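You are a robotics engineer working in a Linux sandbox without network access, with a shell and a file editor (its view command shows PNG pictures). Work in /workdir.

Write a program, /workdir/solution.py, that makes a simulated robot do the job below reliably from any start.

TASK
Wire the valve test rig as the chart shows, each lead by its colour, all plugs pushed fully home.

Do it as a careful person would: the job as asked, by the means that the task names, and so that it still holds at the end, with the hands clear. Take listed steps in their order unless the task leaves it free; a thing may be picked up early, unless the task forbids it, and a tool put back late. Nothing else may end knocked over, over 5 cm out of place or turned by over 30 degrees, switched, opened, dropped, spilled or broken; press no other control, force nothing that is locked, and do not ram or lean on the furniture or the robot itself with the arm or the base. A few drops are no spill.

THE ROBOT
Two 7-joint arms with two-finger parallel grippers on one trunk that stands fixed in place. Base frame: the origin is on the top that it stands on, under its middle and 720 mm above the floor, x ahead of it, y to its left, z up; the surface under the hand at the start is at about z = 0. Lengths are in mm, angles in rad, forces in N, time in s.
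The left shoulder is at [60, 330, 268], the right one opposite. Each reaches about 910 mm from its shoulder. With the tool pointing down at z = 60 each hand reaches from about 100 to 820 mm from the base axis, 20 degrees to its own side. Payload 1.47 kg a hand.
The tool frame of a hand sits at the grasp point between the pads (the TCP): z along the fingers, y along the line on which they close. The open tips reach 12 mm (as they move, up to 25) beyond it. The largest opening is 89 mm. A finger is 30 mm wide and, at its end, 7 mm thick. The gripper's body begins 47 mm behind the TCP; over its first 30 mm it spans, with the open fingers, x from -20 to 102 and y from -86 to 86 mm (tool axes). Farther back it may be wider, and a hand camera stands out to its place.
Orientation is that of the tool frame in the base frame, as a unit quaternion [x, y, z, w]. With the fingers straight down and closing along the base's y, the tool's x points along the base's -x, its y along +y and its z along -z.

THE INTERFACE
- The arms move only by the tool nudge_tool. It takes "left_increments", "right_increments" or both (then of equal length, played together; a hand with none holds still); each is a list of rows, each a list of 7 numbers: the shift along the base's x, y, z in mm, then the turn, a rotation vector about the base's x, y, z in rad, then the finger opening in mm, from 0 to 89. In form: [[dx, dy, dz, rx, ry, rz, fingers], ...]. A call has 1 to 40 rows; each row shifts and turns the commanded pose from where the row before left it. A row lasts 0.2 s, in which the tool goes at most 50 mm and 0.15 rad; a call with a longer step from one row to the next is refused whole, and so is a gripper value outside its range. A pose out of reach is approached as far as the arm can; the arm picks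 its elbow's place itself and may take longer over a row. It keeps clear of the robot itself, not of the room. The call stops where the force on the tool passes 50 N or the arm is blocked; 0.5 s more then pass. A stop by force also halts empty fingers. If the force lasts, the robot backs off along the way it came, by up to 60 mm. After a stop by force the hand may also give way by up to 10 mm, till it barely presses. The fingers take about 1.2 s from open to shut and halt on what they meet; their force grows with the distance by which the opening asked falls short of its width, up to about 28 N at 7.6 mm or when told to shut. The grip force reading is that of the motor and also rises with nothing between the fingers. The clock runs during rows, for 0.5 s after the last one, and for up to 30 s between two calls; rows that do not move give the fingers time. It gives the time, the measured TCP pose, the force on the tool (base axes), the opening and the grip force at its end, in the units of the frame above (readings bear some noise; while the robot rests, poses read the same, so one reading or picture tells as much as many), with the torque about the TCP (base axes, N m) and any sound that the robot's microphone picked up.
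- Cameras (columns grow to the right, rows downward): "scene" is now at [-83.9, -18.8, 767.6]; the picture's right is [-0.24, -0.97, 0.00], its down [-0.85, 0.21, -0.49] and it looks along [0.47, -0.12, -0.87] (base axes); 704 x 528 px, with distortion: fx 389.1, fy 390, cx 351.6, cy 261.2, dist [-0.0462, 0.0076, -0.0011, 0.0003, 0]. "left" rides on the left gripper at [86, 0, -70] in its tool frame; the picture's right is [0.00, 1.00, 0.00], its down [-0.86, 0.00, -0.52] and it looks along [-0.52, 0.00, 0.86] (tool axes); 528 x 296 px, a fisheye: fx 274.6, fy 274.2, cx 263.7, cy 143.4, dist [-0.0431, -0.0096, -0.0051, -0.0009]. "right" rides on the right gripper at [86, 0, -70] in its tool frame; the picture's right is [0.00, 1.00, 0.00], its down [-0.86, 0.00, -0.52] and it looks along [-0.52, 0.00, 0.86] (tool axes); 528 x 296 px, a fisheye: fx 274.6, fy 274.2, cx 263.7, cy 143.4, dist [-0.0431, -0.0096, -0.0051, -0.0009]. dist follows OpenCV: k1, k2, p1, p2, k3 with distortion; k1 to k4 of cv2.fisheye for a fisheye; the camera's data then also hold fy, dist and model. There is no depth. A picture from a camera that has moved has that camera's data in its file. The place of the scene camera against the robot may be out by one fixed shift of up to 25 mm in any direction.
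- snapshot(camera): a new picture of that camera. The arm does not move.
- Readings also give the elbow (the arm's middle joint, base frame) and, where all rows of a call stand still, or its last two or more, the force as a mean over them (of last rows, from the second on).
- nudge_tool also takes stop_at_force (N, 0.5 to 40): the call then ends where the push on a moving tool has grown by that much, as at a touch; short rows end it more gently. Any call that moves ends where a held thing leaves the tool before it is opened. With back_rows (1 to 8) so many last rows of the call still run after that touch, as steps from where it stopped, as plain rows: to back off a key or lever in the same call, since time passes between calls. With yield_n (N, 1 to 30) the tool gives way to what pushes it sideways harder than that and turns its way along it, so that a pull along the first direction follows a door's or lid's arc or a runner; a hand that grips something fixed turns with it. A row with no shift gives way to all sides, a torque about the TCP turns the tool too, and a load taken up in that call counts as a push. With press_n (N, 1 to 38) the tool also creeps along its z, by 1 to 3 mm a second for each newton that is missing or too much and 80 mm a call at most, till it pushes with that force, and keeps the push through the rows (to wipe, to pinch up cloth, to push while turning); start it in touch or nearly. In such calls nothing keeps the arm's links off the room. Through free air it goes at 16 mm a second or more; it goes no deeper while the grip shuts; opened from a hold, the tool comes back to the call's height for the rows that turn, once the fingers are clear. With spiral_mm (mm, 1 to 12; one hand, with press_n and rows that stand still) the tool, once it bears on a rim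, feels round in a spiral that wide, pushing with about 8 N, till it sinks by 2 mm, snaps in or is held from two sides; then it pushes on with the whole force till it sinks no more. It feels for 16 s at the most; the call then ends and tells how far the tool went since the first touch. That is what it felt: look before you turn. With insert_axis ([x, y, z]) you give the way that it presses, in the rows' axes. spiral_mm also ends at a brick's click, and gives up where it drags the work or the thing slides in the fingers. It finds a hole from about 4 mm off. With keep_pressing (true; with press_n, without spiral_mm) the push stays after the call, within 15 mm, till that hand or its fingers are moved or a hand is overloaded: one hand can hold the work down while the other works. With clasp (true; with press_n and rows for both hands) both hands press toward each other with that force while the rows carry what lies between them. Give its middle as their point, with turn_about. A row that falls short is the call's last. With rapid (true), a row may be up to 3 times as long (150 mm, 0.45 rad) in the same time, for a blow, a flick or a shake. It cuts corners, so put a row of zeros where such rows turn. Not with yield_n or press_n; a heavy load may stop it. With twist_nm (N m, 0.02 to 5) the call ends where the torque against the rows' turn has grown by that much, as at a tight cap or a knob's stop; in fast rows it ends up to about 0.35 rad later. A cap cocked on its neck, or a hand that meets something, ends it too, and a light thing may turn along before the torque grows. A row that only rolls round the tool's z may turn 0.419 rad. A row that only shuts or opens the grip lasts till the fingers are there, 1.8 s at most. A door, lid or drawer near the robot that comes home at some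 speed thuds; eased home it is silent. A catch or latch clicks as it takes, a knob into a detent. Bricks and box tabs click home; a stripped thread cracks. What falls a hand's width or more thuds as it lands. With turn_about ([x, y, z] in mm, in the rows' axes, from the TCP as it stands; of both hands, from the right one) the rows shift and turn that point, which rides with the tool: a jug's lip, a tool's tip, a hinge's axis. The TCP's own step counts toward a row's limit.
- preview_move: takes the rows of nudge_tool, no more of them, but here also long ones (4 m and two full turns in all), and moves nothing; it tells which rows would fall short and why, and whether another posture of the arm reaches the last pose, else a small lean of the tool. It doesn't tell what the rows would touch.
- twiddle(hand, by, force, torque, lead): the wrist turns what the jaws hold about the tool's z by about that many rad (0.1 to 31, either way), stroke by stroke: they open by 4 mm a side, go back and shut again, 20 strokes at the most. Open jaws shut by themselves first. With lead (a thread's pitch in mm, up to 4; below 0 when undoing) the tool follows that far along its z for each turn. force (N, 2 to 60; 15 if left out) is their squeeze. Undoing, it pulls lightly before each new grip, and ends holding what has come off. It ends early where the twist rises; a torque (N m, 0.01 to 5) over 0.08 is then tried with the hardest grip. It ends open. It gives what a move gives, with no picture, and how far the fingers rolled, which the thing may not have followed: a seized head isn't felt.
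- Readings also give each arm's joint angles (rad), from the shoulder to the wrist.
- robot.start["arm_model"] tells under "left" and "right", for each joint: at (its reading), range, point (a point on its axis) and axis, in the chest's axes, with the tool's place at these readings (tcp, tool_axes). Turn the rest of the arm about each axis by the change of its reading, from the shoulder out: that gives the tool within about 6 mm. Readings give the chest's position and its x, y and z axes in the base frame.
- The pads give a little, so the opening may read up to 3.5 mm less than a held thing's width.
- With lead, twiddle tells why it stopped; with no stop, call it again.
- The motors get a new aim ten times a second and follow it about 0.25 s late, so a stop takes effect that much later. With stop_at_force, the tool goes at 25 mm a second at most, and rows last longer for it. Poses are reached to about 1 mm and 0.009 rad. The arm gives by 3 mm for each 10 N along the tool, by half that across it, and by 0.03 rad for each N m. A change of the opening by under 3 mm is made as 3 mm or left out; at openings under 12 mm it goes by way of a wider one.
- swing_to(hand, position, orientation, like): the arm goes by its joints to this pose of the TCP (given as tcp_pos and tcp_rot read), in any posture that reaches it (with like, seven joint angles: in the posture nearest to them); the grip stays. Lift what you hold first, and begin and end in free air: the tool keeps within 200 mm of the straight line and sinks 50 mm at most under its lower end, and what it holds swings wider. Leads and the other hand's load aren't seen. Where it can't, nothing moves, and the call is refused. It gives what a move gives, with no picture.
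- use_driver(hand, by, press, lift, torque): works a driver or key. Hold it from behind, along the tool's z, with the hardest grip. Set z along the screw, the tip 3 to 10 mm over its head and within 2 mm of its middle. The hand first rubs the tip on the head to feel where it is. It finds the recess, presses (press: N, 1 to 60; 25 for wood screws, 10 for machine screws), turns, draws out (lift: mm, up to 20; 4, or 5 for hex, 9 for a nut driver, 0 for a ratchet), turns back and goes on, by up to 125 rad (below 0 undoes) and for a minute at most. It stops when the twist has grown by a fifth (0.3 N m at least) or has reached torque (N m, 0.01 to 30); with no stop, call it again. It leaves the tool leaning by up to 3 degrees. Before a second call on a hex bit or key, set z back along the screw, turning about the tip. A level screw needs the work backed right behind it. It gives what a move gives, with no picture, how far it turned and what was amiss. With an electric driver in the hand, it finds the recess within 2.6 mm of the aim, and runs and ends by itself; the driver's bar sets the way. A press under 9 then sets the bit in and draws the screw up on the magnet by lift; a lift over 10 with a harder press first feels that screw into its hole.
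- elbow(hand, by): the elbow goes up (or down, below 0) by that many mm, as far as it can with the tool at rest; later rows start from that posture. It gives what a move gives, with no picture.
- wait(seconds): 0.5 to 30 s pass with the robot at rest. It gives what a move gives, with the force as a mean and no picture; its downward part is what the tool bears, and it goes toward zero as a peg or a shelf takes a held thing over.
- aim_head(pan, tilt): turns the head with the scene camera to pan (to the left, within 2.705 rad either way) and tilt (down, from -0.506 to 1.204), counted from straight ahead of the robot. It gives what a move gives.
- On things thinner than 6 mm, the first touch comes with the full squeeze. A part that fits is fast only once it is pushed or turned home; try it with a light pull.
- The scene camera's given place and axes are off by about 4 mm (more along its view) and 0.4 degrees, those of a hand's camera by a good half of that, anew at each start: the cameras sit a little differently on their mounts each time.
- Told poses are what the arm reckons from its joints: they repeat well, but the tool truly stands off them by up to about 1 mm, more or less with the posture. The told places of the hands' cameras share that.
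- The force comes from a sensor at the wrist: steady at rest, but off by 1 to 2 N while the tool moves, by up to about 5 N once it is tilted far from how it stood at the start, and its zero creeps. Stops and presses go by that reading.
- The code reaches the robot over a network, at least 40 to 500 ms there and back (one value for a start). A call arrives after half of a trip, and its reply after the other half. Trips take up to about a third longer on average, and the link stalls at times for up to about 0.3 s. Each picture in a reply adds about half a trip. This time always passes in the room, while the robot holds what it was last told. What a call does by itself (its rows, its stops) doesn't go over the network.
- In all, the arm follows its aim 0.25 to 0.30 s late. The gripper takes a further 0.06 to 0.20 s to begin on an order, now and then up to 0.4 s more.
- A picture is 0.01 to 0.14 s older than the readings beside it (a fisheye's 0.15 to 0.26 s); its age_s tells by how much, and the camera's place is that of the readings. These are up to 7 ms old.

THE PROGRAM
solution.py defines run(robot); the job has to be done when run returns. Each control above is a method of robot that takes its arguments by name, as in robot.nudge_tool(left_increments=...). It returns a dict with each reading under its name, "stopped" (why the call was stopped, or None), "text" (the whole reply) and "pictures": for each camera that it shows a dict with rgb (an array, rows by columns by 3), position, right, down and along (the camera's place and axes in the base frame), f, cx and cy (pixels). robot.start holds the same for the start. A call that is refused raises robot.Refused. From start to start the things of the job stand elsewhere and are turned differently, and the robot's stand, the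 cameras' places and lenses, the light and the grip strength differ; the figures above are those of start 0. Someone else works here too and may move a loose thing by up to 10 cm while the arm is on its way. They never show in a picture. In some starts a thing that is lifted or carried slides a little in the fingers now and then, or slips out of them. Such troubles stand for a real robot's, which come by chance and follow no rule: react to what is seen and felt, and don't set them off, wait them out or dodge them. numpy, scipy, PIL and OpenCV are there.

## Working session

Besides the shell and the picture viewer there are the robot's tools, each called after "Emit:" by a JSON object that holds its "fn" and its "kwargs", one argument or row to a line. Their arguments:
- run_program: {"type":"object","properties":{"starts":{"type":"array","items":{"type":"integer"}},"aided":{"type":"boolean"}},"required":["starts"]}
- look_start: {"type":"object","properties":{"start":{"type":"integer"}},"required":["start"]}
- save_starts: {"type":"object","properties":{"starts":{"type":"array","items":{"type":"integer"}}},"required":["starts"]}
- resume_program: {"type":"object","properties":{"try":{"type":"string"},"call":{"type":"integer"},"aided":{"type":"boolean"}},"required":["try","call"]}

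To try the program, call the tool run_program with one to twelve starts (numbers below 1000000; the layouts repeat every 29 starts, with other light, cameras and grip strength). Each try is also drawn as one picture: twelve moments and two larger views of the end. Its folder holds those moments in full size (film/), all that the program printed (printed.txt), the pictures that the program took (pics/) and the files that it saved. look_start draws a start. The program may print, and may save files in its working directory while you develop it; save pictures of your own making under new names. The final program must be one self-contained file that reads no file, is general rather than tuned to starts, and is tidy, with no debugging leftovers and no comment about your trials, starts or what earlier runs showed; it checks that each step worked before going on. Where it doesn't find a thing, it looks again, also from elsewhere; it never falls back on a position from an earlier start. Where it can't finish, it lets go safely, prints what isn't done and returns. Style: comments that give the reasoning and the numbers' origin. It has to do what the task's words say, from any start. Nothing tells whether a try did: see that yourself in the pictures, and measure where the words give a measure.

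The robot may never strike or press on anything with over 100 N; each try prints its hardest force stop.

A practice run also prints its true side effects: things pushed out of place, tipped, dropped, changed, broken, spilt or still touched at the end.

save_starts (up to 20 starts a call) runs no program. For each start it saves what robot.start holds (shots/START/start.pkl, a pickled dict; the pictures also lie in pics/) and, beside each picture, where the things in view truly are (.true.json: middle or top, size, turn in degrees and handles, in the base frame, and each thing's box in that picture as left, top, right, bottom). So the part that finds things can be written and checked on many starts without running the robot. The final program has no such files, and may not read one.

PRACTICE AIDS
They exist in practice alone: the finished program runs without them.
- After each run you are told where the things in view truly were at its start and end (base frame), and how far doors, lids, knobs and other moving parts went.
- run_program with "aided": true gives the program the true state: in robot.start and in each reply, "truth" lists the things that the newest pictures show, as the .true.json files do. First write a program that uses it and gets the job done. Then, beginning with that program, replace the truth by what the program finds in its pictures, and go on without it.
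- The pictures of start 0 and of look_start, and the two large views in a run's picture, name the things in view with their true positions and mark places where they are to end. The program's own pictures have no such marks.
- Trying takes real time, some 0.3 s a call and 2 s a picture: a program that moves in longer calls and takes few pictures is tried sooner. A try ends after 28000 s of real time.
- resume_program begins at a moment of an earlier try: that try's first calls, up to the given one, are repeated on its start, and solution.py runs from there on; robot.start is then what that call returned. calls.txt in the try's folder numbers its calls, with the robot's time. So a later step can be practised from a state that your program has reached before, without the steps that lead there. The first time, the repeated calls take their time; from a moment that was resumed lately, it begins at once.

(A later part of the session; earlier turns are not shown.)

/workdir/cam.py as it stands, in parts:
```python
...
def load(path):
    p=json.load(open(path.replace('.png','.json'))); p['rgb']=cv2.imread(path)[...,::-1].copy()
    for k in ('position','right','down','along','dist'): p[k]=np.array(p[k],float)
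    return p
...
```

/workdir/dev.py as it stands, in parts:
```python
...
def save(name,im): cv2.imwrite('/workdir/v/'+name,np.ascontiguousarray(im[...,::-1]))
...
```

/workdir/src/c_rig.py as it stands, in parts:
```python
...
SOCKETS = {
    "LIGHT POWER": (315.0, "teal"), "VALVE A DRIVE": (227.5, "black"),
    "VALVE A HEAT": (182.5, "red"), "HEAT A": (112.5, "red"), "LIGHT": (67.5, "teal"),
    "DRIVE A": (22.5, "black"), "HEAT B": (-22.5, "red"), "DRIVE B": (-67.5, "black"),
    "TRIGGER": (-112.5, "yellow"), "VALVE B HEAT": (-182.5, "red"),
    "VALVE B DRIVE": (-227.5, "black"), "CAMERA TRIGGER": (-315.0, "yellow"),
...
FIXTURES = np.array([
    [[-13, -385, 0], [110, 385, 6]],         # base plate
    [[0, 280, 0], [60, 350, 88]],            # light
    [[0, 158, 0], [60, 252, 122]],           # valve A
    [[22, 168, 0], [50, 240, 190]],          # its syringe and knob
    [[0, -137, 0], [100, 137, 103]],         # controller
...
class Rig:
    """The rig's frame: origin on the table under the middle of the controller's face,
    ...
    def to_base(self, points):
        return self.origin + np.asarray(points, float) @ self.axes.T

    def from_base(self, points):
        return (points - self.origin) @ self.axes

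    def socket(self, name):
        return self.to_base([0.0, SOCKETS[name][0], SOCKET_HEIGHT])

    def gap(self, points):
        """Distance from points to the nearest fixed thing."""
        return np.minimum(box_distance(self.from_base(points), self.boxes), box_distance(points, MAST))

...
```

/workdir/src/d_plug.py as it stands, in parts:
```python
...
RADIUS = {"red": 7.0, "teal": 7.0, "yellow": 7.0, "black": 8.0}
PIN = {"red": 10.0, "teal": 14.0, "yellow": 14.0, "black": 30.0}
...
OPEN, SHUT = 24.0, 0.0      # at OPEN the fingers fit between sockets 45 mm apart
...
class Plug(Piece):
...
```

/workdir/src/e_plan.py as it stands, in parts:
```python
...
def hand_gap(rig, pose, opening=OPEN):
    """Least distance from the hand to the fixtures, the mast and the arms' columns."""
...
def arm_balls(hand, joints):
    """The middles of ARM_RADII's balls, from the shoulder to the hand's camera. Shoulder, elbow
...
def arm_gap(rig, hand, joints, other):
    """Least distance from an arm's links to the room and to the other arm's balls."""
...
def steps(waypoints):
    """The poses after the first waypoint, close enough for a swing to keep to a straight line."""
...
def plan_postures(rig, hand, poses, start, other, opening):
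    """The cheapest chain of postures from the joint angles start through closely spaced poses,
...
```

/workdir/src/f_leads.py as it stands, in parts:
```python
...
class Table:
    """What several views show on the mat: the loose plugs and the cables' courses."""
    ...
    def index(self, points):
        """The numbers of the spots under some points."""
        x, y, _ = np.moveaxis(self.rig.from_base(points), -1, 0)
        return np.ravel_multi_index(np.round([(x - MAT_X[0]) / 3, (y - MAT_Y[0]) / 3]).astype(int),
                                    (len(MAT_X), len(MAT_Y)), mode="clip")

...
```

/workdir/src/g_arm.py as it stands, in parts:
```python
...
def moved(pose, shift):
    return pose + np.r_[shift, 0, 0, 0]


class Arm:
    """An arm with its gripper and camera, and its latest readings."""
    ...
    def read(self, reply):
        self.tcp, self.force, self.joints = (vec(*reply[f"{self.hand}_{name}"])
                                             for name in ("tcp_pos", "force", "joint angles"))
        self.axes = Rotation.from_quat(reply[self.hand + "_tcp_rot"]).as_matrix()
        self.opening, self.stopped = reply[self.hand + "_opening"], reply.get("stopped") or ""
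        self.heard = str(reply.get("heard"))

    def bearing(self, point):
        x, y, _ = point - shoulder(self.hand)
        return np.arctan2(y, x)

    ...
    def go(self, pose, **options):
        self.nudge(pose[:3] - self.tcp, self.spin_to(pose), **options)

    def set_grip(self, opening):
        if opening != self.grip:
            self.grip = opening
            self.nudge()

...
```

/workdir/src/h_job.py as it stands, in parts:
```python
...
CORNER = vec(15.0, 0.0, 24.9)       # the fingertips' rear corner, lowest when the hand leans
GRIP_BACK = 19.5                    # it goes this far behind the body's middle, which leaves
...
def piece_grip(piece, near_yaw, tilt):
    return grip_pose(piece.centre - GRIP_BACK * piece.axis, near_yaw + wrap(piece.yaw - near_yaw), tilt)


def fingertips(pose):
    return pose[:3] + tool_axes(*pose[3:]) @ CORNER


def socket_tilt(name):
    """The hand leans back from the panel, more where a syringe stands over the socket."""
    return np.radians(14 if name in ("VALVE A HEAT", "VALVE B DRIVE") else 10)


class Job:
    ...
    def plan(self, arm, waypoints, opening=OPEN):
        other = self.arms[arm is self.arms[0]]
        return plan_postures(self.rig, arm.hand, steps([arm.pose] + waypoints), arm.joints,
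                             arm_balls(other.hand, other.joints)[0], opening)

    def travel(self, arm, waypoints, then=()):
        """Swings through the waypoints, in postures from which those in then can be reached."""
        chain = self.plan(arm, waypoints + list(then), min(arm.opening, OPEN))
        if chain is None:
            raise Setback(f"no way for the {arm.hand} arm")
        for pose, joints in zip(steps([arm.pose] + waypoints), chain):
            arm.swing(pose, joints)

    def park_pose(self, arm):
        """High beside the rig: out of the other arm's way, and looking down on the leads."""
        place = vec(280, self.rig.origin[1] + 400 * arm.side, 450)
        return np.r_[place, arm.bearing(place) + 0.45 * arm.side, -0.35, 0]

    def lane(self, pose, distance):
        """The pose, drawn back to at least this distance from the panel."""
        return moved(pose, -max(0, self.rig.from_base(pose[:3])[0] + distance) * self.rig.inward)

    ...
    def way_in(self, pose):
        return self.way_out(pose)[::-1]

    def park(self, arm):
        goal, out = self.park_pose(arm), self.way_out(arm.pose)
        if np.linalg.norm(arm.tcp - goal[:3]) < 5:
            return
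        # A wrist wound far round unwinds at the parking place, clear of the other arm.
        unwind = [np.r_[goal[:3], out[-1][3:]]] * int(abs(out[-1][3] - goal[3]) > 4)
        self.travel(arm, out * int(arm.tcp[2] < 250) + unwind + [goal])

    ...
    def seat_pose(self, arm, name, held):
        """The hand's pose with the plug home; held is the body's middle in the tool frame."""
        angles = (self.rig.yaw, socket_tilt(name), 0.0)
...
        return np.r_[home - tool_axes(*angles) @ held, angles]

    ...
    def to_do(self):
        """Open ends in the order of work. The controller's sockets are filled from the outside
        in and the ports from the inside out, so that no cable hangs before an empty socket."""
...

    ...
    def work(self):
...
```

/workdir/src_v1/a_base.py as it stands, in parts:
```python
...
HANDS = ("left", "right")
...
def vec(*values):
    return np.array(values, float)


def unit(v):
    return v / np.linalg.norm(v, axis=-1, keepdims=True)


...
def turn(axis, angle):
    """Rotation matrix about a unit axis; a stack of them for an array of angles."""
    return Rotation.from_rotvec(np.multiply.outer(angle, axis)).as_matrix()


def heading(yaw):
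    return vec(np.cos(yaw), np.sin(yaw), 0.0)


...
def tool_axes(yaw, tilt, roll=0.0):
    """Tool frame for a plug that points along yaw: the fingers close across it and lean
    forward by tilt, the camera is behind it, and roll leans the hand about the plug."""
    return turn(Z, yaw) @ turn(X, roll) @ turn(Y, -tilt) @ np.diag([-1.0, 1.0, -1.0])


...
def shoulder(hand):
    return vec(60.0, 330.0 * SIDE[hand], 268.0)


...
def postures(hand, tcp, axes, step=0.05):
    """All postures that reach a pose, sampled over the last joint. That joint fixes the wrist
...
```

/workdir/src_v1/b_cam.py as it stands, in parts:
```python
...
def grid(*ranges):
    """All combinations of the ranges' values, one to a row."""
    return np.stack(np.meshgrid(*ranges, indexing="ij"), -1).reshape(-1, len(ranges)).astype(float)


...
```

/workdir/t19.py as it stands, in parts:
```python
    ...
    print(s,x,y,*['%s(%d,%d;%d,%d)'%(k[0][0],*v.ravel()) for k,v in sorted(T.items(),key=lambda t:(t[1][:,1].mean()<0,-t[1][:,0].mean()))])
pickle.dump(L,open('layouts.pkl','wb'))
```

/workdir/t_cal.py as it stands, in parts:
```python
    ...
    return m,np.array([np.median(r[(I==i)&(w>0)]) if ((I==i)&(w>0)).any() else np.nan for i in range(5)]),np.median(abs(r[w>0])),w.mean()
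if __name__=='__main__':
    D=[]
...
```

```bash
        home = self.rig.socket(name) - BODY / 2 * self.rig.inward + arm.aim_error
        return np.r_[home - tool_axes(*angles) @ held, angles]

    def carry_route(self, arm, end, grip, before=()):
        """Waypoints from over the grip to the socket that keep the hand off the rig and the
        cable slack, or None."""
        held = (GRIP_BACK * heading(grip[3]) + RADIUS[end.colour] * Z) @ tool_axes(*grip[3:]) + CORNER
        seat, lifted = self.seat_pose(arm, end.name, held), moved(grip, HOVER * Z)
        front = moved(seat, 35 * Z - (PIN[end.colour] + 28) * self.rig.inward)
        for distance, share in grid((100, 150), (0.5, 0.25, 0)):
            route = [lifted, self.lane(lifted + share * (front - lifted), distance),
                     self.lane(front, 100), front]
            poses = steps(route)
            span = [np.linalg.norm(fingertips(pose) - end.mate.plug.tail)
                    for pose in [grip] + poses] if end.mate.seated else [0]
            if (max(span) < max(CABLE_SPAN, span[0] + 8)
                    and min(hand_gap(self.rig, pose) for pose in poses) > 6
                    and self.plan(arm, list(before) + route + [seat])):
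                return route + [seat]
        return None

    def grips(self, end, plug):
        """The arms and grips with which a plug can be picked up and plugged in, best first.
        It is turned the short way from how its lead runs, or the cable would loop."""
        usual = np.sign(end.place) * (0.6 if end.at_port else -0.6)
        grip = piece_grip(plug, usual, socket_tilt(end.name))
        if hand_gap(self.rig, grip) > 3:
            lead = grip[3] + self.rig.socket(end.name)[1] / 400
            for arm in sorted(self.arms, key=lambda arm: -arm.side * lead):
                if self.carry_route(arm, end, grip, self.way_in(grip) + [grip]):
                    yield arm, grip

    def rake_pose(self, arm, point, way):
        """The shut fingers with their edge 7 mm over a point, side on to the panel, and leaning
        away from it as little as lets the gripper's body pass. None if no lean does."""
        yaw = arm.wound(point, self.rig.yaw + way * np.pi / 2)
        for roll in np.radians((8, 15, 22, 28, 34, 40)):
            angles = (yaw, 0.0, -way * roll)
            pose = np.r_[point * (1, 1, 0) + 7 * Z - tool_axes(*angles) @ (0, 7 * way, 24.3), angles]
            if hand_gap(self.rig, pose, SHUT) > 2.5:
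                return pose
        return None

    def rakes(self, end):
        """Strokes that would push a plug sideways, away from the panel to where it can be taken."""
        plug, inward = end.plug, self.rig.inward
        x = self.rig.from_base(plug.centre)[0]
        for stroke in np.arange(25, 111, 15):
            goal = Plug(plug.colour, plug.centre - (stroke - 6) * inward, plug.axis)
            if hand_gap(self.rig, plug_pose := piece_grip(goal, 0, 0.2)) > 6 and any(self.grips(end, goal)):
                break
        else:
            return
        # The finger lands beyond the plug but before the base plate, toward the tail's end, where
        # the cable drags.
        beyond = 19 + 22 * abs(plug.axis @ inward)
        if abs(self.rig.from_base(plug.centre)[1]) < 410:
            beyond = min(beyond, -17 - x)
        middle = plug.centre - 6 * plug.axis
        for arm in sorted(self.arms, key=lambda arm: -arm.side * middle[1]):
            for way in (arm.side, -arm.side):
                poses = [self.rake_pose(arm, middle + along * inward, way) for along in (beyond, 8 - stroke)]
                if beyond > 6 and all(pose is not None for pose in poses) and self.plan(
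                        arm, self.way_in(poses[0]) + poses + self.way_out(poses[1]), SHUT):
                    yield arm, poses

    def tows(self, end):
        """Ways to pinch a plug's cable and pull, so that the plug trails to a free place where it
        can be taken: the stretch of cable, and the hand's poses at both ends of the pull."""
        plug, mate, table = end.plug, end.mate, self.table
        course = table.course(plug, mate.plug.tail if mate.plug else self.rig.socket(mate.name))
        arc = np.r_[0, np.linalg.norm(np.diff(course, axis=0), axis=1).cumsum()]
        room = table.room(plug, course)
        goals = self.rig.to_base(grid(np.arange(-340, -80, 25), np.arange(-475, 476, 25), [CABLE_RADIUS]))
        pull, axes = np.linalg.norm(plug.centre - goals, axis=1), unit((plug.centre - goals) * (1, 1, 0))
        ideas = []
        for back in (18, 35, 55, 80, 110, 140, 175, 210):
            front, centre, rear = course[np.searchsorted(arc, back + vec(-12, 0, 20)).clip(0, len(arc) - 1)]
            if (back > arc[-1] - 70 or room[table.index(np.array([front, centre, rear]))].min() < 17
                    or table.cover(end.colour)[table.index(centre)] < 0.3):
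                continue
            stretch, trail = Stretch(end.colour, centre, unit(front - rear)), back + CONE + BODY / 2
            rests = goals + trail * axes
            free = np.min([room[table.index(rests + along * axes)]
                           for along in (-20, 0, BODY / 2 + PIN[end.colour])], 0)
            fine = (pull > trail + 45) & (free > 24) & (room[table.index(goals - 5 * axes)] > 18)
            if mate.seated:
                fine &= np.linalg.norm(goals - mate.plug.tail, axis=1) < CABLE_SPAN - back
            cost = (pull - trail + 60 * np.arccos(np.clip(axes @ stretch.axis, -1, 1)) + 0.5 * back
                    - 3 * np.minimum(free, 45) + 40 * np.random.rand() * end.setbacks)
            ideas += [(cost[k], stretch, goals[k], Plug(end.colour, rests[k], axes[k]))
                      for k in np.flatnonzero(fine)]
        for _, stretch, goal, rest in sorted(ideas, key=lambda idea: idea[0]):
            if not self.roomy(rest):
                continue
            for arm, way in ((arm, way) for way in (1, -1) for arm in self.arms):
                held = Stretch(end.colour, stretch.centre, way * stretch.axis)
                grip = piece_grip(held, arm.wound(held.centre, held.yaw), 0.1)
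                drop = piece_grip(Stretch(end.colour, goal, way * rest.axis), grip[3], 0.1)
                route = [grip, moved(grip, TOW_HEIGHT * Z), moved(drop, TOW_HEIGHT * Z), drop]
                if (min(hand_gap(self.rig, pose) for pose in (grip, drop)) > 5
                        and self.plan(arm, self.way_in(grip) + route + self.way_out(drop))
                        and any(self.grips(end, rest))):
                    yield arm, held, grip, drop

    def roomy(self, plug):
        """Whether a plug lies well clear of the fixed things and the arms' columns."""
        return (hand_gap(self.rig, piece_grip(plug, 0, 0.2)) > 18 and min(
            np.linalg.norm((plug.centre - shoulder(hand))[:2]) for hand in HANDS) > 190)

    def to_do(self):
        """Open ends in the order of work. The controller's sockets are filled from the outside
        in and the ports from the inside out, so that no cable hangs before an empty socket."""
        return sorted((end for end in self.ends if not end.seated), key=lambda end: (
            end.setbacks // 3, end.at_port, abs(end.place) * (1 if end.at_port else -1)))

    def moves(self):
        """What can be done next, best first, as (action, end, arm, the action's other arguments)."""
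        ends = [end for end in self.to_do() if end.loose]
        for end in ends:
            if not end.awkward:
                yield from ((self.connect, end, *way) for way in self.grips(end, end.plug))
                if hand_gap(self.rig, piece_grip(end.plug, 0, socket_tilt(end.name))) <= 3:
                    yield from ((self.rake, end, *way) for way in self.rakes(end))
            yield from ((self.tow, end, *way) for way in self.tows(end))
        for end in ends:
            yield from ((self.connect, end, *way) for way in self.grips(end, end.plug))

    # ---- doing

    def touch_down(self, arm, pose):
        """Lowers the fingertips until they touch, and tells how far above the pose that was."""
        arm.go(moved(pose, -4 * Z), step=2, stop_at_force=3)
        height = arm.tcp[2] - pose[2]
        arm.nudge(0.5 * Z)
        return height

    def take(self, arm, piece, grip, then, wary=True):
        """Grips a piece of a lead that lies on the table. Returns the piece and the grip as the
        close views gave them."""
        arm.set_grip(piece.opening)
        self.travel(arm, self.way_in(grip), [grip] + then)
        for height, reach in ((HOVER, 27), (25, 9)):
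            arm.go(moved(grip, height * Z), step=15, still=1)
            view = arm.look()
            piece = piece.find_again(view, reach)
            if piece is None:
                raise Setback("the lead is not where it was seen")
            grip = piece_grip(piece, grip[3], grip[4])
            if hand_gap(self.rig, grip, piece.opening) < 0 or (
                    wary and height == HOVER and piece.hemmed_in(view)):
                raise NoRoom("no room for the fingers")
        arm.go(moved(grip, 18 * Z), step=3, stop_at_force=4)
        if self.touch_down(arm, grip) > 2.5:
            raise NoRoom("a finger came down on something")
        arm.set_grip(SHUT)
        if not arm.holds(piece):
            arm.set_grip(piece.opening)
            raise NoRoom("the fingers did not take hold cleanly")
        return piece, grip

    def rake(self, end, arm, poses):
        """Comes down between a plug and the panel and pushes the plug out."""
        first, last = poses
        arm.set_grip(SHUT)
        self.travel(arm, self.way_in(first), poses)
        arm.go(moved(first, 18 * Z), step=8)
        arm.go(moved(first, 12 * Z), step=3, stop_at_force=4)
        height = self.touch_down(arm, moved(first, -7 * Z))
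        if height > 8:
            raise NoRoom("the finger did not get behind the plug")
        arm.look()
        for share in (0.33, 0.67, 1):
            pose = moved(first + share * (last - first), (max(height, 1.5) - 6.5) * Z)
            arm.go(pose, step=3, stop_at_force=12)
            if arm.stopped:
                raise NoRoom("the plug does not slide")
        arm.nudge(4 * self.rig.inward + 4 * Z)
        arm.look()

    def tow(self, end, arm, stretch, grip, drop):
        """Pulls a plug along by its cable."""
        route = [moved(grip, TOW_HEIGHT * Z), moved(drop, TOW_HEIGHT * Z)]
        stretch, grip = self.take(arm, stretch, grip, route + [drop])
        arm.go(moved(grip, TOW_HEIGHT * Z), step=10)
        self.travel(arm, route[1:], [drop])
        if not arm.holds(stretch):
            raise Setback("the cable slipped out")
        self.touch_down(arm, moved(drop, 6 * Z))
        arm.set_grip(stretch.opening)

    def push(self, arm, seat, pin):
        """Pushes the pin toward its seat. Tells whether it got into the socket, and whether it
        snapped home. The push bends the wrist, and a plug pushed askew jams: so each step also
        gives way to the side force and turns the hand straight again."""
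        inward, rest = self.rig.inward, arm.force
        aim, spun, since_snap = arm.tcp.copy(), np.zeros(3), -1
        for count in range(30):
            push, depth = (rest - arm.force) @ inward, pin + (arm.tcp - seat[:3]) @ inward
            since_snap += since_snap >= 0 or (count > 0 and "snap" in arm.heard)
            # The catch takes up to 2 mm before the end, so two steps follow the snap. The pads
            # slip from about 38 N on.
            if since_snap == 2 or push > (34 if depth > 1.7 else 8) or depth > pin + 4:
                break
            shift = (2.7 if count else 5.0) * inward + 0.3 * (arm.force - rest + push * inward)
            spin = 0.6 * arm.spin_to(seat)
            aim, spun = aim + shift, spun + spin
            arm.nudge(shift, spin, still=2)
        arm.nudge(arm.tcp - aim, -spun, still=2)
        return depth > 1.7, since_snap >= 0

    def insert(self, arm, end, held):
        """Feels the pin into its socket and pushes the plug home."""
        inward, pin = self.rig.inward, PIN[end.colour]
        seat = self.seat_pose(arm, end.name, held)
        arm.go(moved(seat, -(pin + 16) * inward), step=12)
        arm.go(moved(seat, -(pin + 6) * inward), step=3, stop_at_force=5)
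        if arm.stopped:
            raise Setback("the plug met something before its socket")
        arm.look()
        for probe in PROBES:
            arm.go(moved(seat, self.rig.axes @ probe - (pin + 3.5) * inward), still=2)
            entered, home = self.push(arm, seat, pin)
            if home:
                arm.aim_error += 0.5 * np.clip(arm.tcp - seat[:3], -2, 2)
                return
            if entered:
                raise Setback("the plug did not snap home")
            arm.nudge(-3 * inward)
        raise Setback("the pin did not find its socket")

    def connect(self, end, arm, grip):
        """Picks up a loose plug and plugs it in."""
        route = self.carry_route(arm, end, grip, self.way_in(grip) + [grip])
        end.plug, grip = self.take(arm, end.plug, grip, route, wary=not end.awkward)
        held = (end.plug.centre - arm.tcp) @ arm.axes * (1, 0, 1)
        arm.look()
        route = self.carry_route(arm, end, grip)
        if route is None:
            raise NoRoom("no way to the socket")
        arm.go(route[0], step=15, still=1)
        self.travel(arm, route[1:-1], route[-1:])
        if not arm.holds(end.plug):
            raise Setback("the plug slipped out")
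        self.insert(arm, end, held)
        end.seated, end.loose = True, False
        end.plug = Plug(end.colour, self.rig.socket(end.name) - BODY / 2 * self.rig.inward, self.rig.inward)
        self.rig.boxes = np.array([*FIXTURES, *(end.box for end in self.ends if end.seated)])
        arm.set_grip(OPEN)

    def let_go(self, arm):
        """Lays down what the hand may hold, clear of the panel, and parks the arm."""
        if arm.grip == SHUT and arm.opening > 3:
            if fingertips(arm.pose)[2] > 12:
                arm.go(self.lane(arm.pose, 100), step=5, stop_at_force=25)
                arm.go(grip_pose(fingertips(arm.pose), *arm.pose[3:]), step=4, stop_at_force=4)
            arm.set_grip(OPEN)
        if arm.tcp[2] < 98:
            arm.nudge((110 - arm.tcp[2]) * Z, step=15)
        self.park(arm)
        arm.set_grip(OPEN)

    def work(self):
        for _ in range(45):
            self.survey()
            if not self.to_do():
                return
            move = next(self.moves(), None)
            if move is None:
                self.survey(self.look_around())
                move = next(self.moves(), None)
            if move is None:
                return
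            action, end, arm, *arguments = move
            try:
                action(end, arm, *arguments)
            except Setback as setback:
                print(f"{end.name}: {setback}")
                end.setbacks += 1
                end.awkward |= isinstance(setback, NoRoom)
            self.let_go(arm)


def run(robot):
    job = Job(robot)
    try:
        job.prepare()
        job.work()
    except (Setback, robot.Refused) as reason:
        print("Stopped:", reason)
    missing = [end.name for end in job.to_do()]
    print("Not plugged in: " + ", ".join(missing) if missing else "All twelve plugs are home.")
EOF
python3 - <<'EOF'
def sub(f,a,b):
    s=open(f).read(); assert s.count(a)==1,(f,a,s.count(a)); open(f,'w').write(s.replace(a,b))
sub('/workdir/src/g_arm.py','''def moved(''','''class NoRoom(Setback):
    """A plug cannot be handled where it lies."""


def moved(''')
sub('/workdir/src/h_job.py','plug_pose := ','')
EOF
cat > src/z_debug.py <<'EOF'


# ---- development only: a logging wrapper
import pickle as _pk, sys as _sys, traceback as _tb
np.set_printoptions(precision=1, suppress=True, linewidth=220)
_LOG = open('log.txt', 'w')
_print = print
def log(*a): _print(*a, file=_LOG, flush=True)
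def print(*a): _print(*a); log('PRINT', *a)
class _Proxy:
    def __init__(s, robot):
        s._r, s.start, s.Refused, s.n, s.meta, s.last, s.job, s.states = robot, robot.start, robot.Refused, 0, [], robot.start, None, {}
    def __getattr__(s, name):
        def call(**kw):
            f = _sys._getframe(1); who = []
            while f and len(who) < 2:
                if isinstance(f.f_locals.get('self'), Job): who.append(f.f_code.co_name); s.job = f.f_locals['self']
                f = f.f_back
            who = '<'.join(who); s.n += 1
            try: r = getattr(s._r, name)(**kw)
            except s.Refused as e:
                s.n -= 1; log(s.n, who, name, 'REFUSED', str(e)[:150]); raise
            if name == 'snapshot':
                c = kw['camera']; p = r['pictures'][c]
                s.meta.append(dict(n=s.n, who=who, cam=c, pic={k: v for k, v in p.items() if k != 'rgb'}, truth=r.get('truth'),
                                   r={k: v for k, v in s.last.items() if k.startswith(c)}))
                log(s.n, who, 'snap', c); return r
            s.last = r
            h = kw.get('hand') or ('left' if 'left_increments' in kw else 'right')
            opts = ''.join(f' {k[:4]}' for k in kw if k in ('stop_at_force', 'spiral_mm'))
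            rows = kw.get(h + '_increments'); cmd = np.sum(rows, 0)[:3] if rows else ''
            e = Rotation.from_matrix(Rotation.from_quat(r[h + '_tcp_rot']).as_matrix() * (-1, 1, -1)).as_euler('ZXY', degrees=True)
            q = vec(*r[h + '_joint angles']); o = HANDS[h == 'left']; gap = ''
            if s.job and s.job.rig: gap = 'gap %.0f q4 %.2f q7 %.2f' % (arm_gap(s.job.rig, h, q, arm_balls(o, vec(*r[o + '_joint angles']))[0])[0], q[3], q[6])
            log(s.n, f"t{r['time']:.0f}", who, h[0], name[:5] + opts, cmd, '->', np.array(r[h + '_tcp_pos']), e, 'F', np.array(r[h + '_force']),
                'M', np.round(100 * np.array(r[h + '_moment'])).astype(int), 'op', r[h + '_opening'], gap, 'HEARD ' + str(r['heard']) if r.get('heard') else '', (r.get('stopped') or '')[:90])
            return r
        return call
def _state(job):
    return dict(rig=(*job.rig.origin[:2], job.rig.yaw), scene=job.scene_mount, left=job.arms[0].mount, right=job.arms[1].mount,
                aim=[a.aim_error.copy() for a in job.arms], ends=[{k: (v if k != 'plug' or v is None else (v.colour, v.centre, v.axis, v.fit)) for k, v in vars(e).items() if k != 'mate'} for e in job.ends])
def _restore(job, st):
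    job.rig, job.scene_mount = Rig(*st['rig']), st['scene']
    for a, e in zip(job.arms, st['aim']): a.mount, a.aim_error, a.grip = st[a.hand], e.copy(), OPEN
    for e, d in zip(job.ends, st['ends']):
        vars(e).update(d); e.plug = d['plug'] and Plug(*d['plug'])
    job.rig.boxes = np.array([*FIXTURES, *(e.box for e in job.ends if e.seated)])
_run, _survey, _prepare = run, Job.survey, Job.prepare
def _s(job, *a, **k):
    n = job.robot.n; job.robot.states[n] = _state(job)
    _survey(job, *a, **k)
    log('SURVEY', n, *[f"{e.name.replace('VALVE ', 'V').replace(' ', '')}:" + ('none' if not e.loose else '(%.0f,%.0f,%.0f|%.2f)' % (*job.rig.from_base(e.plug.centre)[:2], np.degrees(e.plug.yaw), e.plug.fit)) for e in job.to_do()])
def _wrap(name):
    inner = getattr(Job, name)
    def outer(job, end, arm, *a, **k):
        log('DO', job.robot.n, name, arm.hand, end.name, 'socket', job.rig.socket(end.name), 'aim', arm.aim_error); return inner(job, end, arm, *a, **k)
    setattr(Job, name, outer)
for _n in ('connect', 'rake', 'tow'): _wrap(_n)
def _p(job):
    if 'RESUME' in globals(): _restore(job, _pk.loads(RESUME))
    else: _prepare(job)
    log('RIG', job.rig.origin, np.degrees(job.rig.yaw), job.scene_mount, [a.mount for a in job.arms])
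    job.robot.info = _state(job)
Job.survey, Job.prepare = _s, _p
def run(robot):
    p = _Proxy(robot); p.info = None
    try: _run(p)
    except Exception: log(_tb.format_exc()); _print("CRASH", _tb.format_exc()[-150:])
    finally: _pk.dump(dict(meta=p.meta, info=p.info, states=p.states), open('meta.pkl', 'wb'))
EOF
./mk.sh
```

```text
1362 solution.py
```

```bash
cd /workdir && cat > fake.py <<'EOF'
# kinematic stand-in for checking the planning logic
exec(open('dev.py').read())
LAY=pickle.load(open('layouts.pkl','rb'))
class Fake:
    class Refused(Exception): pass
def make(seed):
    rnd=np.random.RandomState(seed); x,y,_=LAY[seed%29]; rig=Rig(x,y)
    rb=Fake(); rb.start=pickle.load(open(f'shots/{seed%29}/start.pkl','rb')); job=Job(rb); job.rig=rig
    rows={'HEAT A':(-55,235),'LIGHT':(-125,240),'DRIVE A':(-225,220),'TRIGGER':(-70,-240),'DRIVE B':(-145,-250),'HEAT B':(-205,-215)}
    ropes={}
    for e in job.ends:
        if e.at_port: continue
        while True:
            c=vec(*rows[e.name])+rnd.uniform(-1,1,2)*(40,55); a=np.sign(c[1])*np.pi/2+rnd.uniform(-.28,.28)
            s=np.linspace(-156,156,35); u=vec(np.cos(a),np.sin(a)); w=vec(-u[1],u[0])
            p=c+s[:,None]*u+(rnd.choice([-1,1])*16*np.sin(s/156*2*np.pi)*np.cos(s/156*np.pi/2))[:,None]*w
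            p=np.vstack([p[0]-20*u,p[0]-10*u,p,p[-1]+10*u,p[-1]+20*u]); P=rig.to_base(np.c_[p,0*p[:,0]+3])
            if rig.gap(P).min()>14 and min(np.linalg.norm((P-shoulder(h))[:,:2],axis=1).min() for h in HANDS)>85 and abs(p[:,1]).max()<520: break
        ropes[e]=P; ropes[e.mate]=P[::-1]
    job.ropes=ropes; job.held=None
    return job
def plug_of(job,e):
    P=job.ropes[e]; ax=unit(P[0]-P[2]); c=P[2]+24*ax; c[2]=RADIUS[e.colour]; return Plug(e.colour,c,ax)
def drag(job,e,k,p,ax):
    P=job.ropes[e]; n=len(P)
    for it in range(25):
        fixed={j:p+(k-j)*10*ax for j in range(max(k-1,0),k+2)}
        if k==1: fixed[0]=p+10*ax
        if e.mate.seated:
            for j in range(4): fixed[n-1-j]=job.rig.socket(e.mate.name)*(1,1,0)+3*Z-(18+10*j)*X
        for j,v in fixed.items(): P[j]=v
        for order in (range(k+1,n),range(k-1,-1,-1),range(n-2,k,-1) if e.mate.seated else ()):
            for j in order:
                if j in fixed: continue
                l=j-order.step; d=P[j]-P[l]; P[j]=P[l]+9.8*d/max(np.linalg.norm(d),1e-6)
        if it<20 and e.mate.seated or it<2: P[3:-3]+=0.15*((P[2:-4]+P[4:-2])/2-P[3:-3])
        if not e.mate.seated and it>2: break
def setpose(arm,pose,q=None):
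    job=arm.job
    if q is None:
        Q=postures(arm.hand,pose[:3],tool_axes(*pose[3:])); q=Q[np.abs(Q-arm.joints).sum(1).argmin()]
    old=arm.pose; arm.tcp,arm.axes,arm.joints=pose[:3].copy(),tool_axes(*pose[3:]),q; job.calls+=1
    if job.held and job.held[0] is arm:
        _,e,k,way=job.held
        for t in np.linspace(0,1,6)[1:]:
            p=old+t*(pose-old); drag(job,e,k,(fingertips(p)+10*heading(p[3]))*(1,1,0)+3*Z,way*heading(p[3]))
Arm.swing=lambda arm,pose,q:setpose(arm,pose,q)
Arm.go=lambda arm,pose,**k:setpose(arm,pose)
def _n(arm,shift=(0,0,0),spin=0,**k):
    setpose(arm,moved(arm.pose,shift)); job=arm.job
    if arm.grip>0: 
        arm.opening=arm.grip
        if job.held and job.held[0] is arm: job.held=None
    elif not job.held: arm.opening=0
Arm.nudge=_n; Arm.look=lambda a:None; Arm.holds=lambda a,p:True
Job.touch_down=lambda j,arm,pose:(arm.go(pose),0)[1]
def _push(job,arm,seat,pin): arm.go(seat); return True,True
Job.push=_push
def _take(job,arm,piece,grip,then,wary=True):
    e=job.cur; arm.set_grip(piece.opening); job.travel(arm,job.way_in(grip),[grip]+then); 
    if isinstance(piece,Plug) and wary:
        L=(np.concatenate([np.linspace(P[:-1],P[1:],4).reshape(-1,3) for o,P in job.ropes.items() if o is not e and o is not e.mate])-piece.centre)@turn(Z,piece.yaw)
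        if ((L[:,0]>-21)&(L[:,0]<6)&(abs(L[:,1])<20)).any() or ((L[:,0]>0)&(L[:,0]<14+PIN[e.colour])&(abs(L[:,1])<4)).any(): raise NoRoom('hemmed')
    arm.go(grip); P=job.ropes[e]; k=1 if isinstance(piece,Plug) else max(np.linalg.norm(P-piece.centre+9*piece.axis,axis=1).argmin(),2)
    job.held=(arm,e,k,np.sign((P[k-1]-P[k+1])@piece.axis)); arm.grip=SHUT; arm.opening=2*piece.radius
    return piece,grip
Job.take=_take
_rake=Job.rake
def rake(job,e,arm,poses):
    _rake(job,e,arm,poses); p=plug_of(job,e); edge=poses[1][:3]+tool_axes(*poses[1][3:])@(24*Z)
    for t in np.linspace(0,1,5): drag(job,e,1,(p.centre-14*p.axis)*(1,1,0)+3*Z+t*(edge[0]-15-p.centre[0])*X,p.axis)
Job.rake=rake
def _survey(job,more=()):
    job.table=T=Table(job.rig,[])
    for c in RADIUS:
        m=np.zeros(len(T.spots))
        for e,P in job.ropes.items():
            if e.colour==c:
                D=np.linspace(P[:-1],P[1:],5).reshape(-1,3)
                for d in grid((-2,2),(-2,2),[0]): m[T.index(D+d)]=1
                if not e.seated:
                    p=plug_of(job,e); m[T.index(p.centre+grid(np.arange(-14,15,2),np.arange(-7,8,2),[0])@turn(Z,p.yaw).T)]=1
        T.covers[c]=m
    for e in job.ends:
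        if not e.seated:
            p=plug_of(job,e); e.awkward&=e.plug is not None and np.linalg.norm(p.centre-e.plug.centre)<12; e.plug,e.loose=p,True
Job.survey=_survey
_moves=Job.moves
def moves(job):
    t=time.time(); m=next(_moves(job),None); job.tmax=max(job.tmax,time.time()-t)
    if m:
        job.cur=m[1]; p=job.rig.from_base(m[1].plug.centre)
        job.story.append(m[0].__name__[0].replace('c','')+m[2].hand[0].upper()+':'+''.join(w[0] for w in m[1].name.split())+('(%.0f,%.0f)'%tuple(p[:2]) if m[0].__name__!='connect' else '')); yield m
Job.moves=moves
def draw(job):
    im=np.full((330,620,3),60,'u1'); f=lambda P:np.round(np.c_[310-job.rig.from_base(P)[:,1]/2,60-job.rig.from_base(P)[:,0]/2]).astype(np.int32)
    for b in FIXTURES[:8]: cv2.rectangle(im,*map(tuple,f(job.rig.to_base(b)).tolist()),(150,150,150))
    for c,r in ((shoulder('left'),32),(shoulder('right'),32),(0*X,26)): cv2.circle(im,tuple(f(c[None])[0].tolist()),r,(200,200,200))
    for e,P in job.ropes.items():
        col=dict(red=(255,0,0),teal=(0,200,255),yellow=(255,255,0),black=(0,0,0))[e.colour]; cv2.polylines(im,[f(P)],False,col,2); p=plug_of(job,e); cv2.polylines(im,[f(np.array([p.tail,p.centre+14*p.axis]))],False,col,6)
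    return im
if __name__=='__main__':
    import builtins
    for seed in map(int,sys.argv[1:]):
        job=make(seed); job.calls=0; job.story=[]; job.tmax=0; t=time.time()
        for a in job.arms: a.job=job
        print=lambda s:job.story.append('!'+s.split(': ')[1][:12])
        try:
            for arm in sorted(job.arms,key=lambda arm:arm.side*(job.rig.origin-arm.tcp)[1]): job.park(arm)
            for arm in job.arms:
                pose=np.r_[job.rig.to_base([-65,145*arm.side,85]),0,0.2,0]; job.travel(arm,job.way_in(pose)[:1]+[pose]); arm.set_grip(OPEN); job.park(arm)
            job.work()
        except Setback as s: job.story.append('STOP '+str(s))
        left=[(e.name,*np.round(job.rig.from_base(plug_of(job,e).centre)[:2]),round(np.degrees(plug_of(job,e).yaw))) for e in job.to_do()]
        builtins.print(seed,job.rig.origin[:2].astype(int),'OK' if not left else 'FAIL',len(job.story),'%.0fs/%.0fs'%(time.time()-t,job.tmax),*(job.story if left else [s for s in job.story if s[0] in 'rt!'])[:40],*['%s(%.0f,%.0f,%d)'%l for l in left][:4],flush=True)
        save(f'fake{seed}.png',draw(job))
EOF
export OMP_NUM_THREADS=1; (timeout 550 python3 fake.py 0 1 9 10 > f1.txt 2>&1 &) ; timeout 550 python3 fake.py 4 7 19 23 > f2.txt 2>&1; sleep 5; cat f1.txt f2.txt
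```

```text
0 [ 423 -138] OK 15 6s/0s rR:T(-56,-51) tL:VAH(-43,382) tR:CT(-62,-410)
1 [423 -38] OK 15 8s/1s rL:HA(-63,44) tL:VAH(-57,397) tR:CT(-38,-382)
9 [373 112] FAIL 17 82s/18s R:HA L:T L:DB rR:L(-74,114) R:L tL:DA(-169,52) R:DA L:HB R:VBH R:VBD !hemmed L:LP tL:VAH(-29,431) R:VAH R:CT tL:VBD(-81,-358) R:VBD VALVE A DRIVE(-224,299,104)
10 [ 323 -188] FAIL 1 0s/0s STOP no way for the left arm HEAT A(-66,42,-84) TRIGGER(-67,-79,92) DRIVE B(-71,-67,75) LIGHT(-82,74,-80)
4 [423  12] OK 14 6s/0s tL:VAH(-78,381) tL:VAD(-209,299)
7 [ 373 -138] FAIL 19 541s/113s R:HA !hemmed rL:T(-27,-66) L:T L:DB !hemmed tL:DB(-179,-95) R:DB R:L R:DA L:VAH L:HA L:VAD L:LP tR:CT(-92,-406) R:CT L:HB !hemmed L:HB VALVE B HEAT(-161,-292,-81) VALVE B DRIVE(-180,-234,-87)
```

```bash
cd /workdir && cat > t21.py <<'EOF'
__name__='x'; exec(open('fake.py').read())
def ready(x,y):
    job=make(4); job.rig=Rig(x,y); job.calls=0
    for a in job.arms:
        a.job=job; p=job.park_pose(a); Q=postures(a.hand,p[:3],tool_axes(*p[3:])); Q=Q[(abs(Q[:,4])<1.7)]; q=Q[np.abs(Q[:,[2,4]]).sum(1).argmin()]; a.tcp,a.axes,a.joints,a.opening=p[:3],tool_axes(*p[3:]),q,24
    return job
def why(job,arm,wp):
    other=job.arms[arm is job.arms[0]]; ob=arm_balls(other.hand,other.joints)[0]; P=steps([arm.pose]+wp)
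    for n in range(1,len(P)+1):
        if not plan_postures(job.rig,arm.hand,P[:n],arm.joints,ob,24):
            p=P[n-1]; Q=postures(arm.hand,p[:3],tool_axes(*p[3:])); Q=Q[abs(Q[:,4])<1.7]; g=arm_gap(job.rig,arm.hand,Q,ob) if len(Q) else []
            print(arm.hand,'fails at',n,len(P),p[:3].round(),np.degrees(p[3:]).round(),'hand',hand_gap(job.rig,p).round(),'n',len(Q)); 
            if len(Q): print(np.c_[Q,g][::max(1,len(Q)//8)])
            return
    print('fine')
if len(sys.argv)>1:
    job=ready(423,12); e=[e for e in job.ends if e.name=='VALVE A HEAT'][0]; arm=job.arms[0]
    plug=Plug('red',job.rig.to_base([-78,381,7]),heading(np.radians(85))); g=piece_grip(plug,.6,socket_tilt(e.name))
    why(job,arm,job.way_in(g)+[g])
    plug=Plug('red',job.rig.to_base([-78,392,7]),heading(np.radians(62))); g=piece_grip(plug,.6,socket_tilt(e.name))
    why(job,arm,job.way_in(g)+[g])
    job=ready(323,-188)
    for arm in job.arms:
        pose=np.r_[job.rig.to_base([-65,145*arm.side,85]),0,0.2,0]; why(job,arm,job.way_in(pose)[:1]+[pose])
EOF
python3 t21.py 1
```

```text
fine
fine
fine
right fails at 4 6 [ 223. -333.  165.] [ 0. 11.  0.] hand -21.0 n 18
[[ -2.46   1.86   2.6    3.12  -0.68   1.73  -2.5   84.71]
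 [ -2.33   1.93   2.55   3.1   -0.75   1.82  -2.4   61.84]
 [ -2.19   2.01   2.52   3.08  -0.81   1.92  -2.3   38.79]
 [  2.21   1.97  -2.54   3.09   0.78   1.88   2.3  -30.44]
 [  2.34   1.89  -2.57   3.11   0.72   1.78   2.4  -23.27]
 [  0.68  -1.86  -0.55   3.12  -0.68   1.73  -2.5   84.71]
 [  0.81  -1.93  -0.59   3.1   -0.75   1.82  -2.4   61.84]
 [ -0.93  -1.97   0.61   3.09   0.78   1.88   2.3  -30.44]
 [ -0.8   -1.89   0.57   3.11   0.72   1.78   2.4  -23.27]]
```

```bash
cd /workdir && cat > t22.py <<'EOF'
import sys; sys.argv=sys.argv[:1]; exec(open('t21.py').read())
from collections import Counter
C=Counter((x,y) for x,y,_ in LAY.values()); print(C)
print(' '*12,*['%-5s'%''.join(w[0] for w in n.split()) for n in SOCKETS])
for x,y in sorted(C):
    job=ready(x,y); row=[]
    for name,(pl,c) in SOCKETS.items():
        s=''
        for arm in job.arms:
            held=(GRIP_BACK*X+RADIUS[c]*Z)@tool_axes(0,socket_tilt(name))+CORNER
            seat=job.seat_pose(arm,name,held); front=moved(seat,35*Z-(PIN[c]+28)*X)
            for w,ch in ((0,arm.hand[0].upper()),(2*np.pi*arm.side,arm.hand[0])):
                off=vec(0,0,0,w,0,0); up=job.lane(front,100)+off
                hi=np.r_[job.park_pose(arm)[:3],arm.bearing(job.park_pose(arm)[:3])+arm.side*(4.5 if w else .8),0,0]
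                mid=np.r_[job.rig.to_base([-110,pl,165]),w-arm.side*(0.8 if w else -0.8),.17,0]
                if job.plan(arm,[hi,mid,up,front+off,seat+off]) or job.plan(arm,[hi,mid,front+off,seat+off]): s+=ch
        row.append('%-5s'%s)
    print('%4d %4d %2d'%(x,y,C[x,y]),*row)
EOF
python3 t22.py
```

```text
Counter({(423, np.int64(-138)): 11, (423, np.int64(-38)): 8, (423, np.int64(12)): 2, (373, np.int64(-138)): 2, (373, np.int64(-188)): 2, (423, np.int64(-88)): 2, (373, np.int64(112)): 1, (323, np.int64(-188)): 1})
             LP    VAD   VAH   HA    L     DA    HB    DB    T     VBH   VBD   CT   
 323 -188  1 LR    LR    LR    LR    LR    R     Rr                            r    
 373 -188  2 Ll    LR    LR    LR    LR    LRr   Rr    Rr    lRr   Rr    R     Rr   
 373 -138  2 LlR   LR    LR    LR    LR    LR    LRr   Rr    Rr    Rr          Rr   
 373  112  1 Ll    L     L     Ll    LlR   LR    LR    LR    LR    LR    LR    LRr  
 423 -138 11 Ll    LR    LR    LR    LR    LR    LRr   LRr   LRr   Rr    Rr    Rr   
 423  -88  2 Ll    LlR   LR    LR    LR    LR    LR    LRr   LRr   LRr   Rr    Rr   
 423  -38  8 Ll    LlR   LlR   LR    LR    LR    LR    LR    LRr   LRr   LRr   Rr   
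 423   12  2 Ll    LlR   LlR   LR    LR    LR    LR    LR    LR    LRr   LRr   lRr  
```

```bash
cd /workdir && cat > t23.py <<'EOF'
import sys; sys.argv=sys.argv[:1]; exec(open('t21.py').read())
for x,y in ((323,-188),(373,-188),(373,-138),(423,-138)):
    job=ready(x,y); print(x,y,[a.joints for a in job.arms][1])
    for name,(pl,c) in list(SOCKETS.items())[5:]:
        row=[]
        for arm in job.arms:
            other=job.arms[arm is job.arms[0]]; ob=arm_balls(other.hand,other.joints)[0]
            held=(GRIP_BACK*X+RADIUS[c]*Z)@tool_axes(0,socket_tilt(name))+CORNER
            seat=job.seat_pose(arm,name,held)
            for p in (seat,moved(seat,-(PIN[c]+8)*X),moved(seat,35*Z-(PIN[c]+28)*X)):
                Q=postures(arm.hand,p[:3],tool_axes(*p[3:])); Q=Q[(abs(Q[:,4])<1.7)&(Q[:,3]<3.08)]
                g=arm_gap(job.rig,arm.hand,Q,ob) if len(Q) else np.zeros(0)
                row.append('%4.0f %4.0f %4.0f |'%(hand_gap(job.rig,p),g[Q[:,6]<0].max(initial=-99),g[Q[:,6]>0].max(initial=-99)))
            row.append('|')
        print('%-15s'%name,*row)
EOF
python3 t23.py
```

```text
323 -188 [-1.03 -0.1   0.06  1.48  0.14  2.09 -2.75]
DRIVE A            4   71  -99 |   42   46  -99 |   62   44  -99 | |    4  121   59 |   42  159   19 |   62  179  -99 | |
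HEAT B             4   44  -99 |   22   30  -99 |   42   25  -99 | |    4  121   87 |   22  121   99 |   42  117   95 | |
DRIVE B            4   27  -99 |   42   -8  -99 |   27  -14  -99 | |    4  101   89 |   42  -21  -99 |   27  -99  -99 | |
TRIGGER            4   23  -99 |   26    2  -99 |   19   -5  -99 | |    4   99   11 |   26  -99   83 |   19  -99  -99 | |
VALVE B HEAT       3  -99  -99 |   21  -20  -99 |   26  -14  -99 | |    3   88  -30 |   21  -99   91 |   26  -99  -99 | |
VALVE B DRIVE      5  -99  -99 |   43  -99  -99 |   31  -99  -99 | |    5   98   70 |   43   73  -99 |   31  -99  -99 | |
CAMERA TRIGGER     4  -99  -99 |   20  -99  -99 |   46  -99  -99 | |    4  106  106 |   20   15  119 |   46  -99  155 | |
373 -188 [-1.03 -0.1   0.06  1.48  0.14  2.09 -2.75]
DRIVE A            4   93   39 |   42   80  -99 |   62   75  -99 | |    4  121   42 |   42  159   53 |   62  179   54 | |
HEAT B             4   88  -99 |   22   72  -99 |   42   65  -99 | |    4  121   92 |   22  139   77 |   42  159   71 | |
DRIVE B            4   74  -99 |   42   38  -99 |   62   32  -99 | |    4  121  100 |   42  142  126 |   62  142   89 | |
TRIGGER            4   71  -99 |   26   50  -99 |   46   43  -99 | |    4  100  100 |   26  113  113 |   46  150   64 | |
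VALVE B HEAT       3  -99  -99 |   21  -99  -99 |   41  -99  -99 | |    3   88   88 |   21  100  100 |   41  140   59 | |
VALVE B DRIVE      5  -99  -99 |   43  -99  -99 |   63  -99  -99 | |    5   98   98 |   43  126   86 |   63  159   90 | |
CAMERA TRIGGER     4  -99  -99 |   20  -99  -99 |   46  -99  -99 | |    4  106  106 |   20  119  119 |   46  155  155 | |
373 -138 [-0.84 -0.22 -0.02  1.6   0.13  2.09 -2.75]
DRIVE A            4   98  -99 |   42  112  -99 |   62  108  -99 | |    4  121   52 |   42  159   22 |   62  179   21 | |
HEAT B             4  112  -99 |   22   98   22 |   42   92  -99 | |    4  121   69 |   22  139   42 |   42  159   42 | |
DRIVE B            4   93  -99 |   42   59  -99 |   62   53  -99 | |    4  121   70 |   42  142  104 |   62  176   81 | |
TRIGGER            4   82  -99 |   26   60  -99 |   46   53  -99 | |    4  100  100 |   26  113  102 |   46  150   92 | |
VALVE B HEAT       3   69  -99 |   21   56  -99 |   41   51  -99 | |    3   88   88 |   21  100  100 |   41  140   63 | |
VALVE B DRIVE      5  -99  -99 |   43    2  -99 |   48    0  -99 | |    5   98   98 |   43  -99  -48 |   48  -99  -99 | |
CAMERA TRIGGER     4  -99  -99 |   20  -99  -99 |   46  -99  -99 | |    4  106  106 |   20  119  119 |   46  155  155 | |
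423 -138 [-0.84 -0.22 -0.02  1.6   0.13  2.09 -2.75]
DRIVE A            4  102  -99 |   42  120  -99 |   62  141  -99 | |    4  121   -6 |   42  159   90 |   62  179   65 | |
HEAT B             4  119   85 |   22  128  -99 |   42  131   87 | |    4  121   27 |   22  139   31 |   42  159   25 | |
DRIVE B            4  116  -99 |   42  104  -99 |   62   95  -99 | |    4  121   97 |   42  142   67 |   62  176   60 | |
TRIGGER            4  100  -99 |   26  109  -99 |   46   97  -99 | |    4  100  100 |   26  113  113 |   46  150  121 | |
VALVE B HEAT       3   88  -99 |   21   93  -99 |   41   86  -99 | |    3   88   88 |   21  100  100 |   41  140  122 | |
VALVE B DRIVE      5  -99  -99 |   43  -99  -99 |   63  -99  -99 | |    5   98   98 |   43  126  126 |   63  164  141 | |
CAMERA TRIGGER     4  -99  -99 |   20  -99  -99 |   46  -99  -99 | |    4  106  106 |   20  119  119 |   46  155  155 | |
```

```bash
cd /workdir && cat > t23.py <<'EOF'
import sys; sys.argv=sys.argv[:1]; exec(open('t21.py').read())
for x,y in ((323,-188),(373,-188),(373,-138)):
    job=ready(x,y); print(x,y,' rolls -30 -15 0 15 30; L | R | r')
    for name,(pl,c) in list(SOCKETS.items())[7:]:
        row=[]
        for arm,sg in ((job.arms[0],-1),(job.arms[1],-1),(job.arms[1],1)):
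          for roll in np.radians((-30,-15,0,15,30)):
            other=job.arms[arm is job.arms[0]]; ob=arm_balls(other.hand,other.joints)[0]
            held=(GRIP_BACK*X+RADIUS[c]*Z)@tool_axes(0,socket_tilt(name))+CORNER
            ang=(0,socket_tilt(name),roll); seat=np.r_[job.rig.socket(name)-14*X-tool_axes(*ang)@held,ang]; G=[]
            for p in (seat,moved(seat,-(PIN[c]+14)*X),moved(seat,35*Z-(PIN[c]+16)*X)):
                Q=postures(arm.hand,p[:3],tool_axes(*p[3:])); Q=Q[(abs(Q[:,4])<1.7)&(Q[:,3]<3.08)&(Q[:,6]*sg>0)]
                G.append(arm_gap(job.rig,arm.hand,Q,ob).max() if len(Q) and hand_gap(job.rig,p)>0 else -99 if not len(Q) else -77)
            row.append('%4.0f'%min(G))
          row.append('|')
        print('%-15s'%name,*row)
EOF
python3 t23.py
```

```text
323 -188  rolls -30 -15 0 15 30; L | R | r
DRIVE B           54   20  -13  -17  -99 |  102  121  -99  -99  -99 |  -99   26  -99  -99  -99 |
TRIGGER           36    8   -4  -99  -99 |  121  -99  -99  -99  -38 |   51   -0  -99  -99   10 |
VALVE B HEAT       6   -3  -99  -99  -99 |  -99  -99  -99   82   42 |  -99  -99  -99   19   83 |
VALVE B DRIVE    -45  -39  -99  -99  -99 |  -99  -99  -99  -99  -99 |  -99  -99  -99   71  -77 |
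CAMERA TRIGGER   -99  -99  -99  -99  -99 |  -99   82  -99  -99  -99 |   42   52  106  125   93 |
373 -188  rolls -30 -15 0 15 30; L | R | r
DRIVE B           71   60   32   27  -99 |  102  121  121   85   62 |   -1   14   96   57   62 |
TRIGGER           72   53   44  -99  -99 |  121  121  100   82   63 |   -4   31  100   82   63 |
VALVE B HEAT      52   46  -99  -99  -99 |  110   92   88   82   83 |    4   62   88   82   83 |
VALVE B DRIVE      5    0  -99  -99  -99 |  -99  -99   98  101  -77 |  -99  -99   85  101  -77 |
CAMERA TRIGGER   -99  -99  -99  -99  -99 |   63   82  106  -10  -99 |   62   82  106  125   93 |
373 -138  rolls -30 -15 0 15 30; L | R | r
DRIVE B           85   87   53   34   20 |  102  121  121   85   62 |  -99   -1   70   85   62 |
TRIGGER           83   77   55   48  -99 |  121  121  100   82   63 |    1   12   89   82   63 |
VALVE B HEAT      75   56   50  -99  -99 |  109   92   88   82   83 |  -10   47   88   82   83 |
VALVE B DRIVE     21   17  -99  -99  -99 |   94  -99  -99  101  -77 |   -0  -99  -99   59  -77 |
CAMERA TRIGGER    46  -99  -99  -99  -99 |   63   82  106   97   -9 |   39   63  106  125   93 |
```

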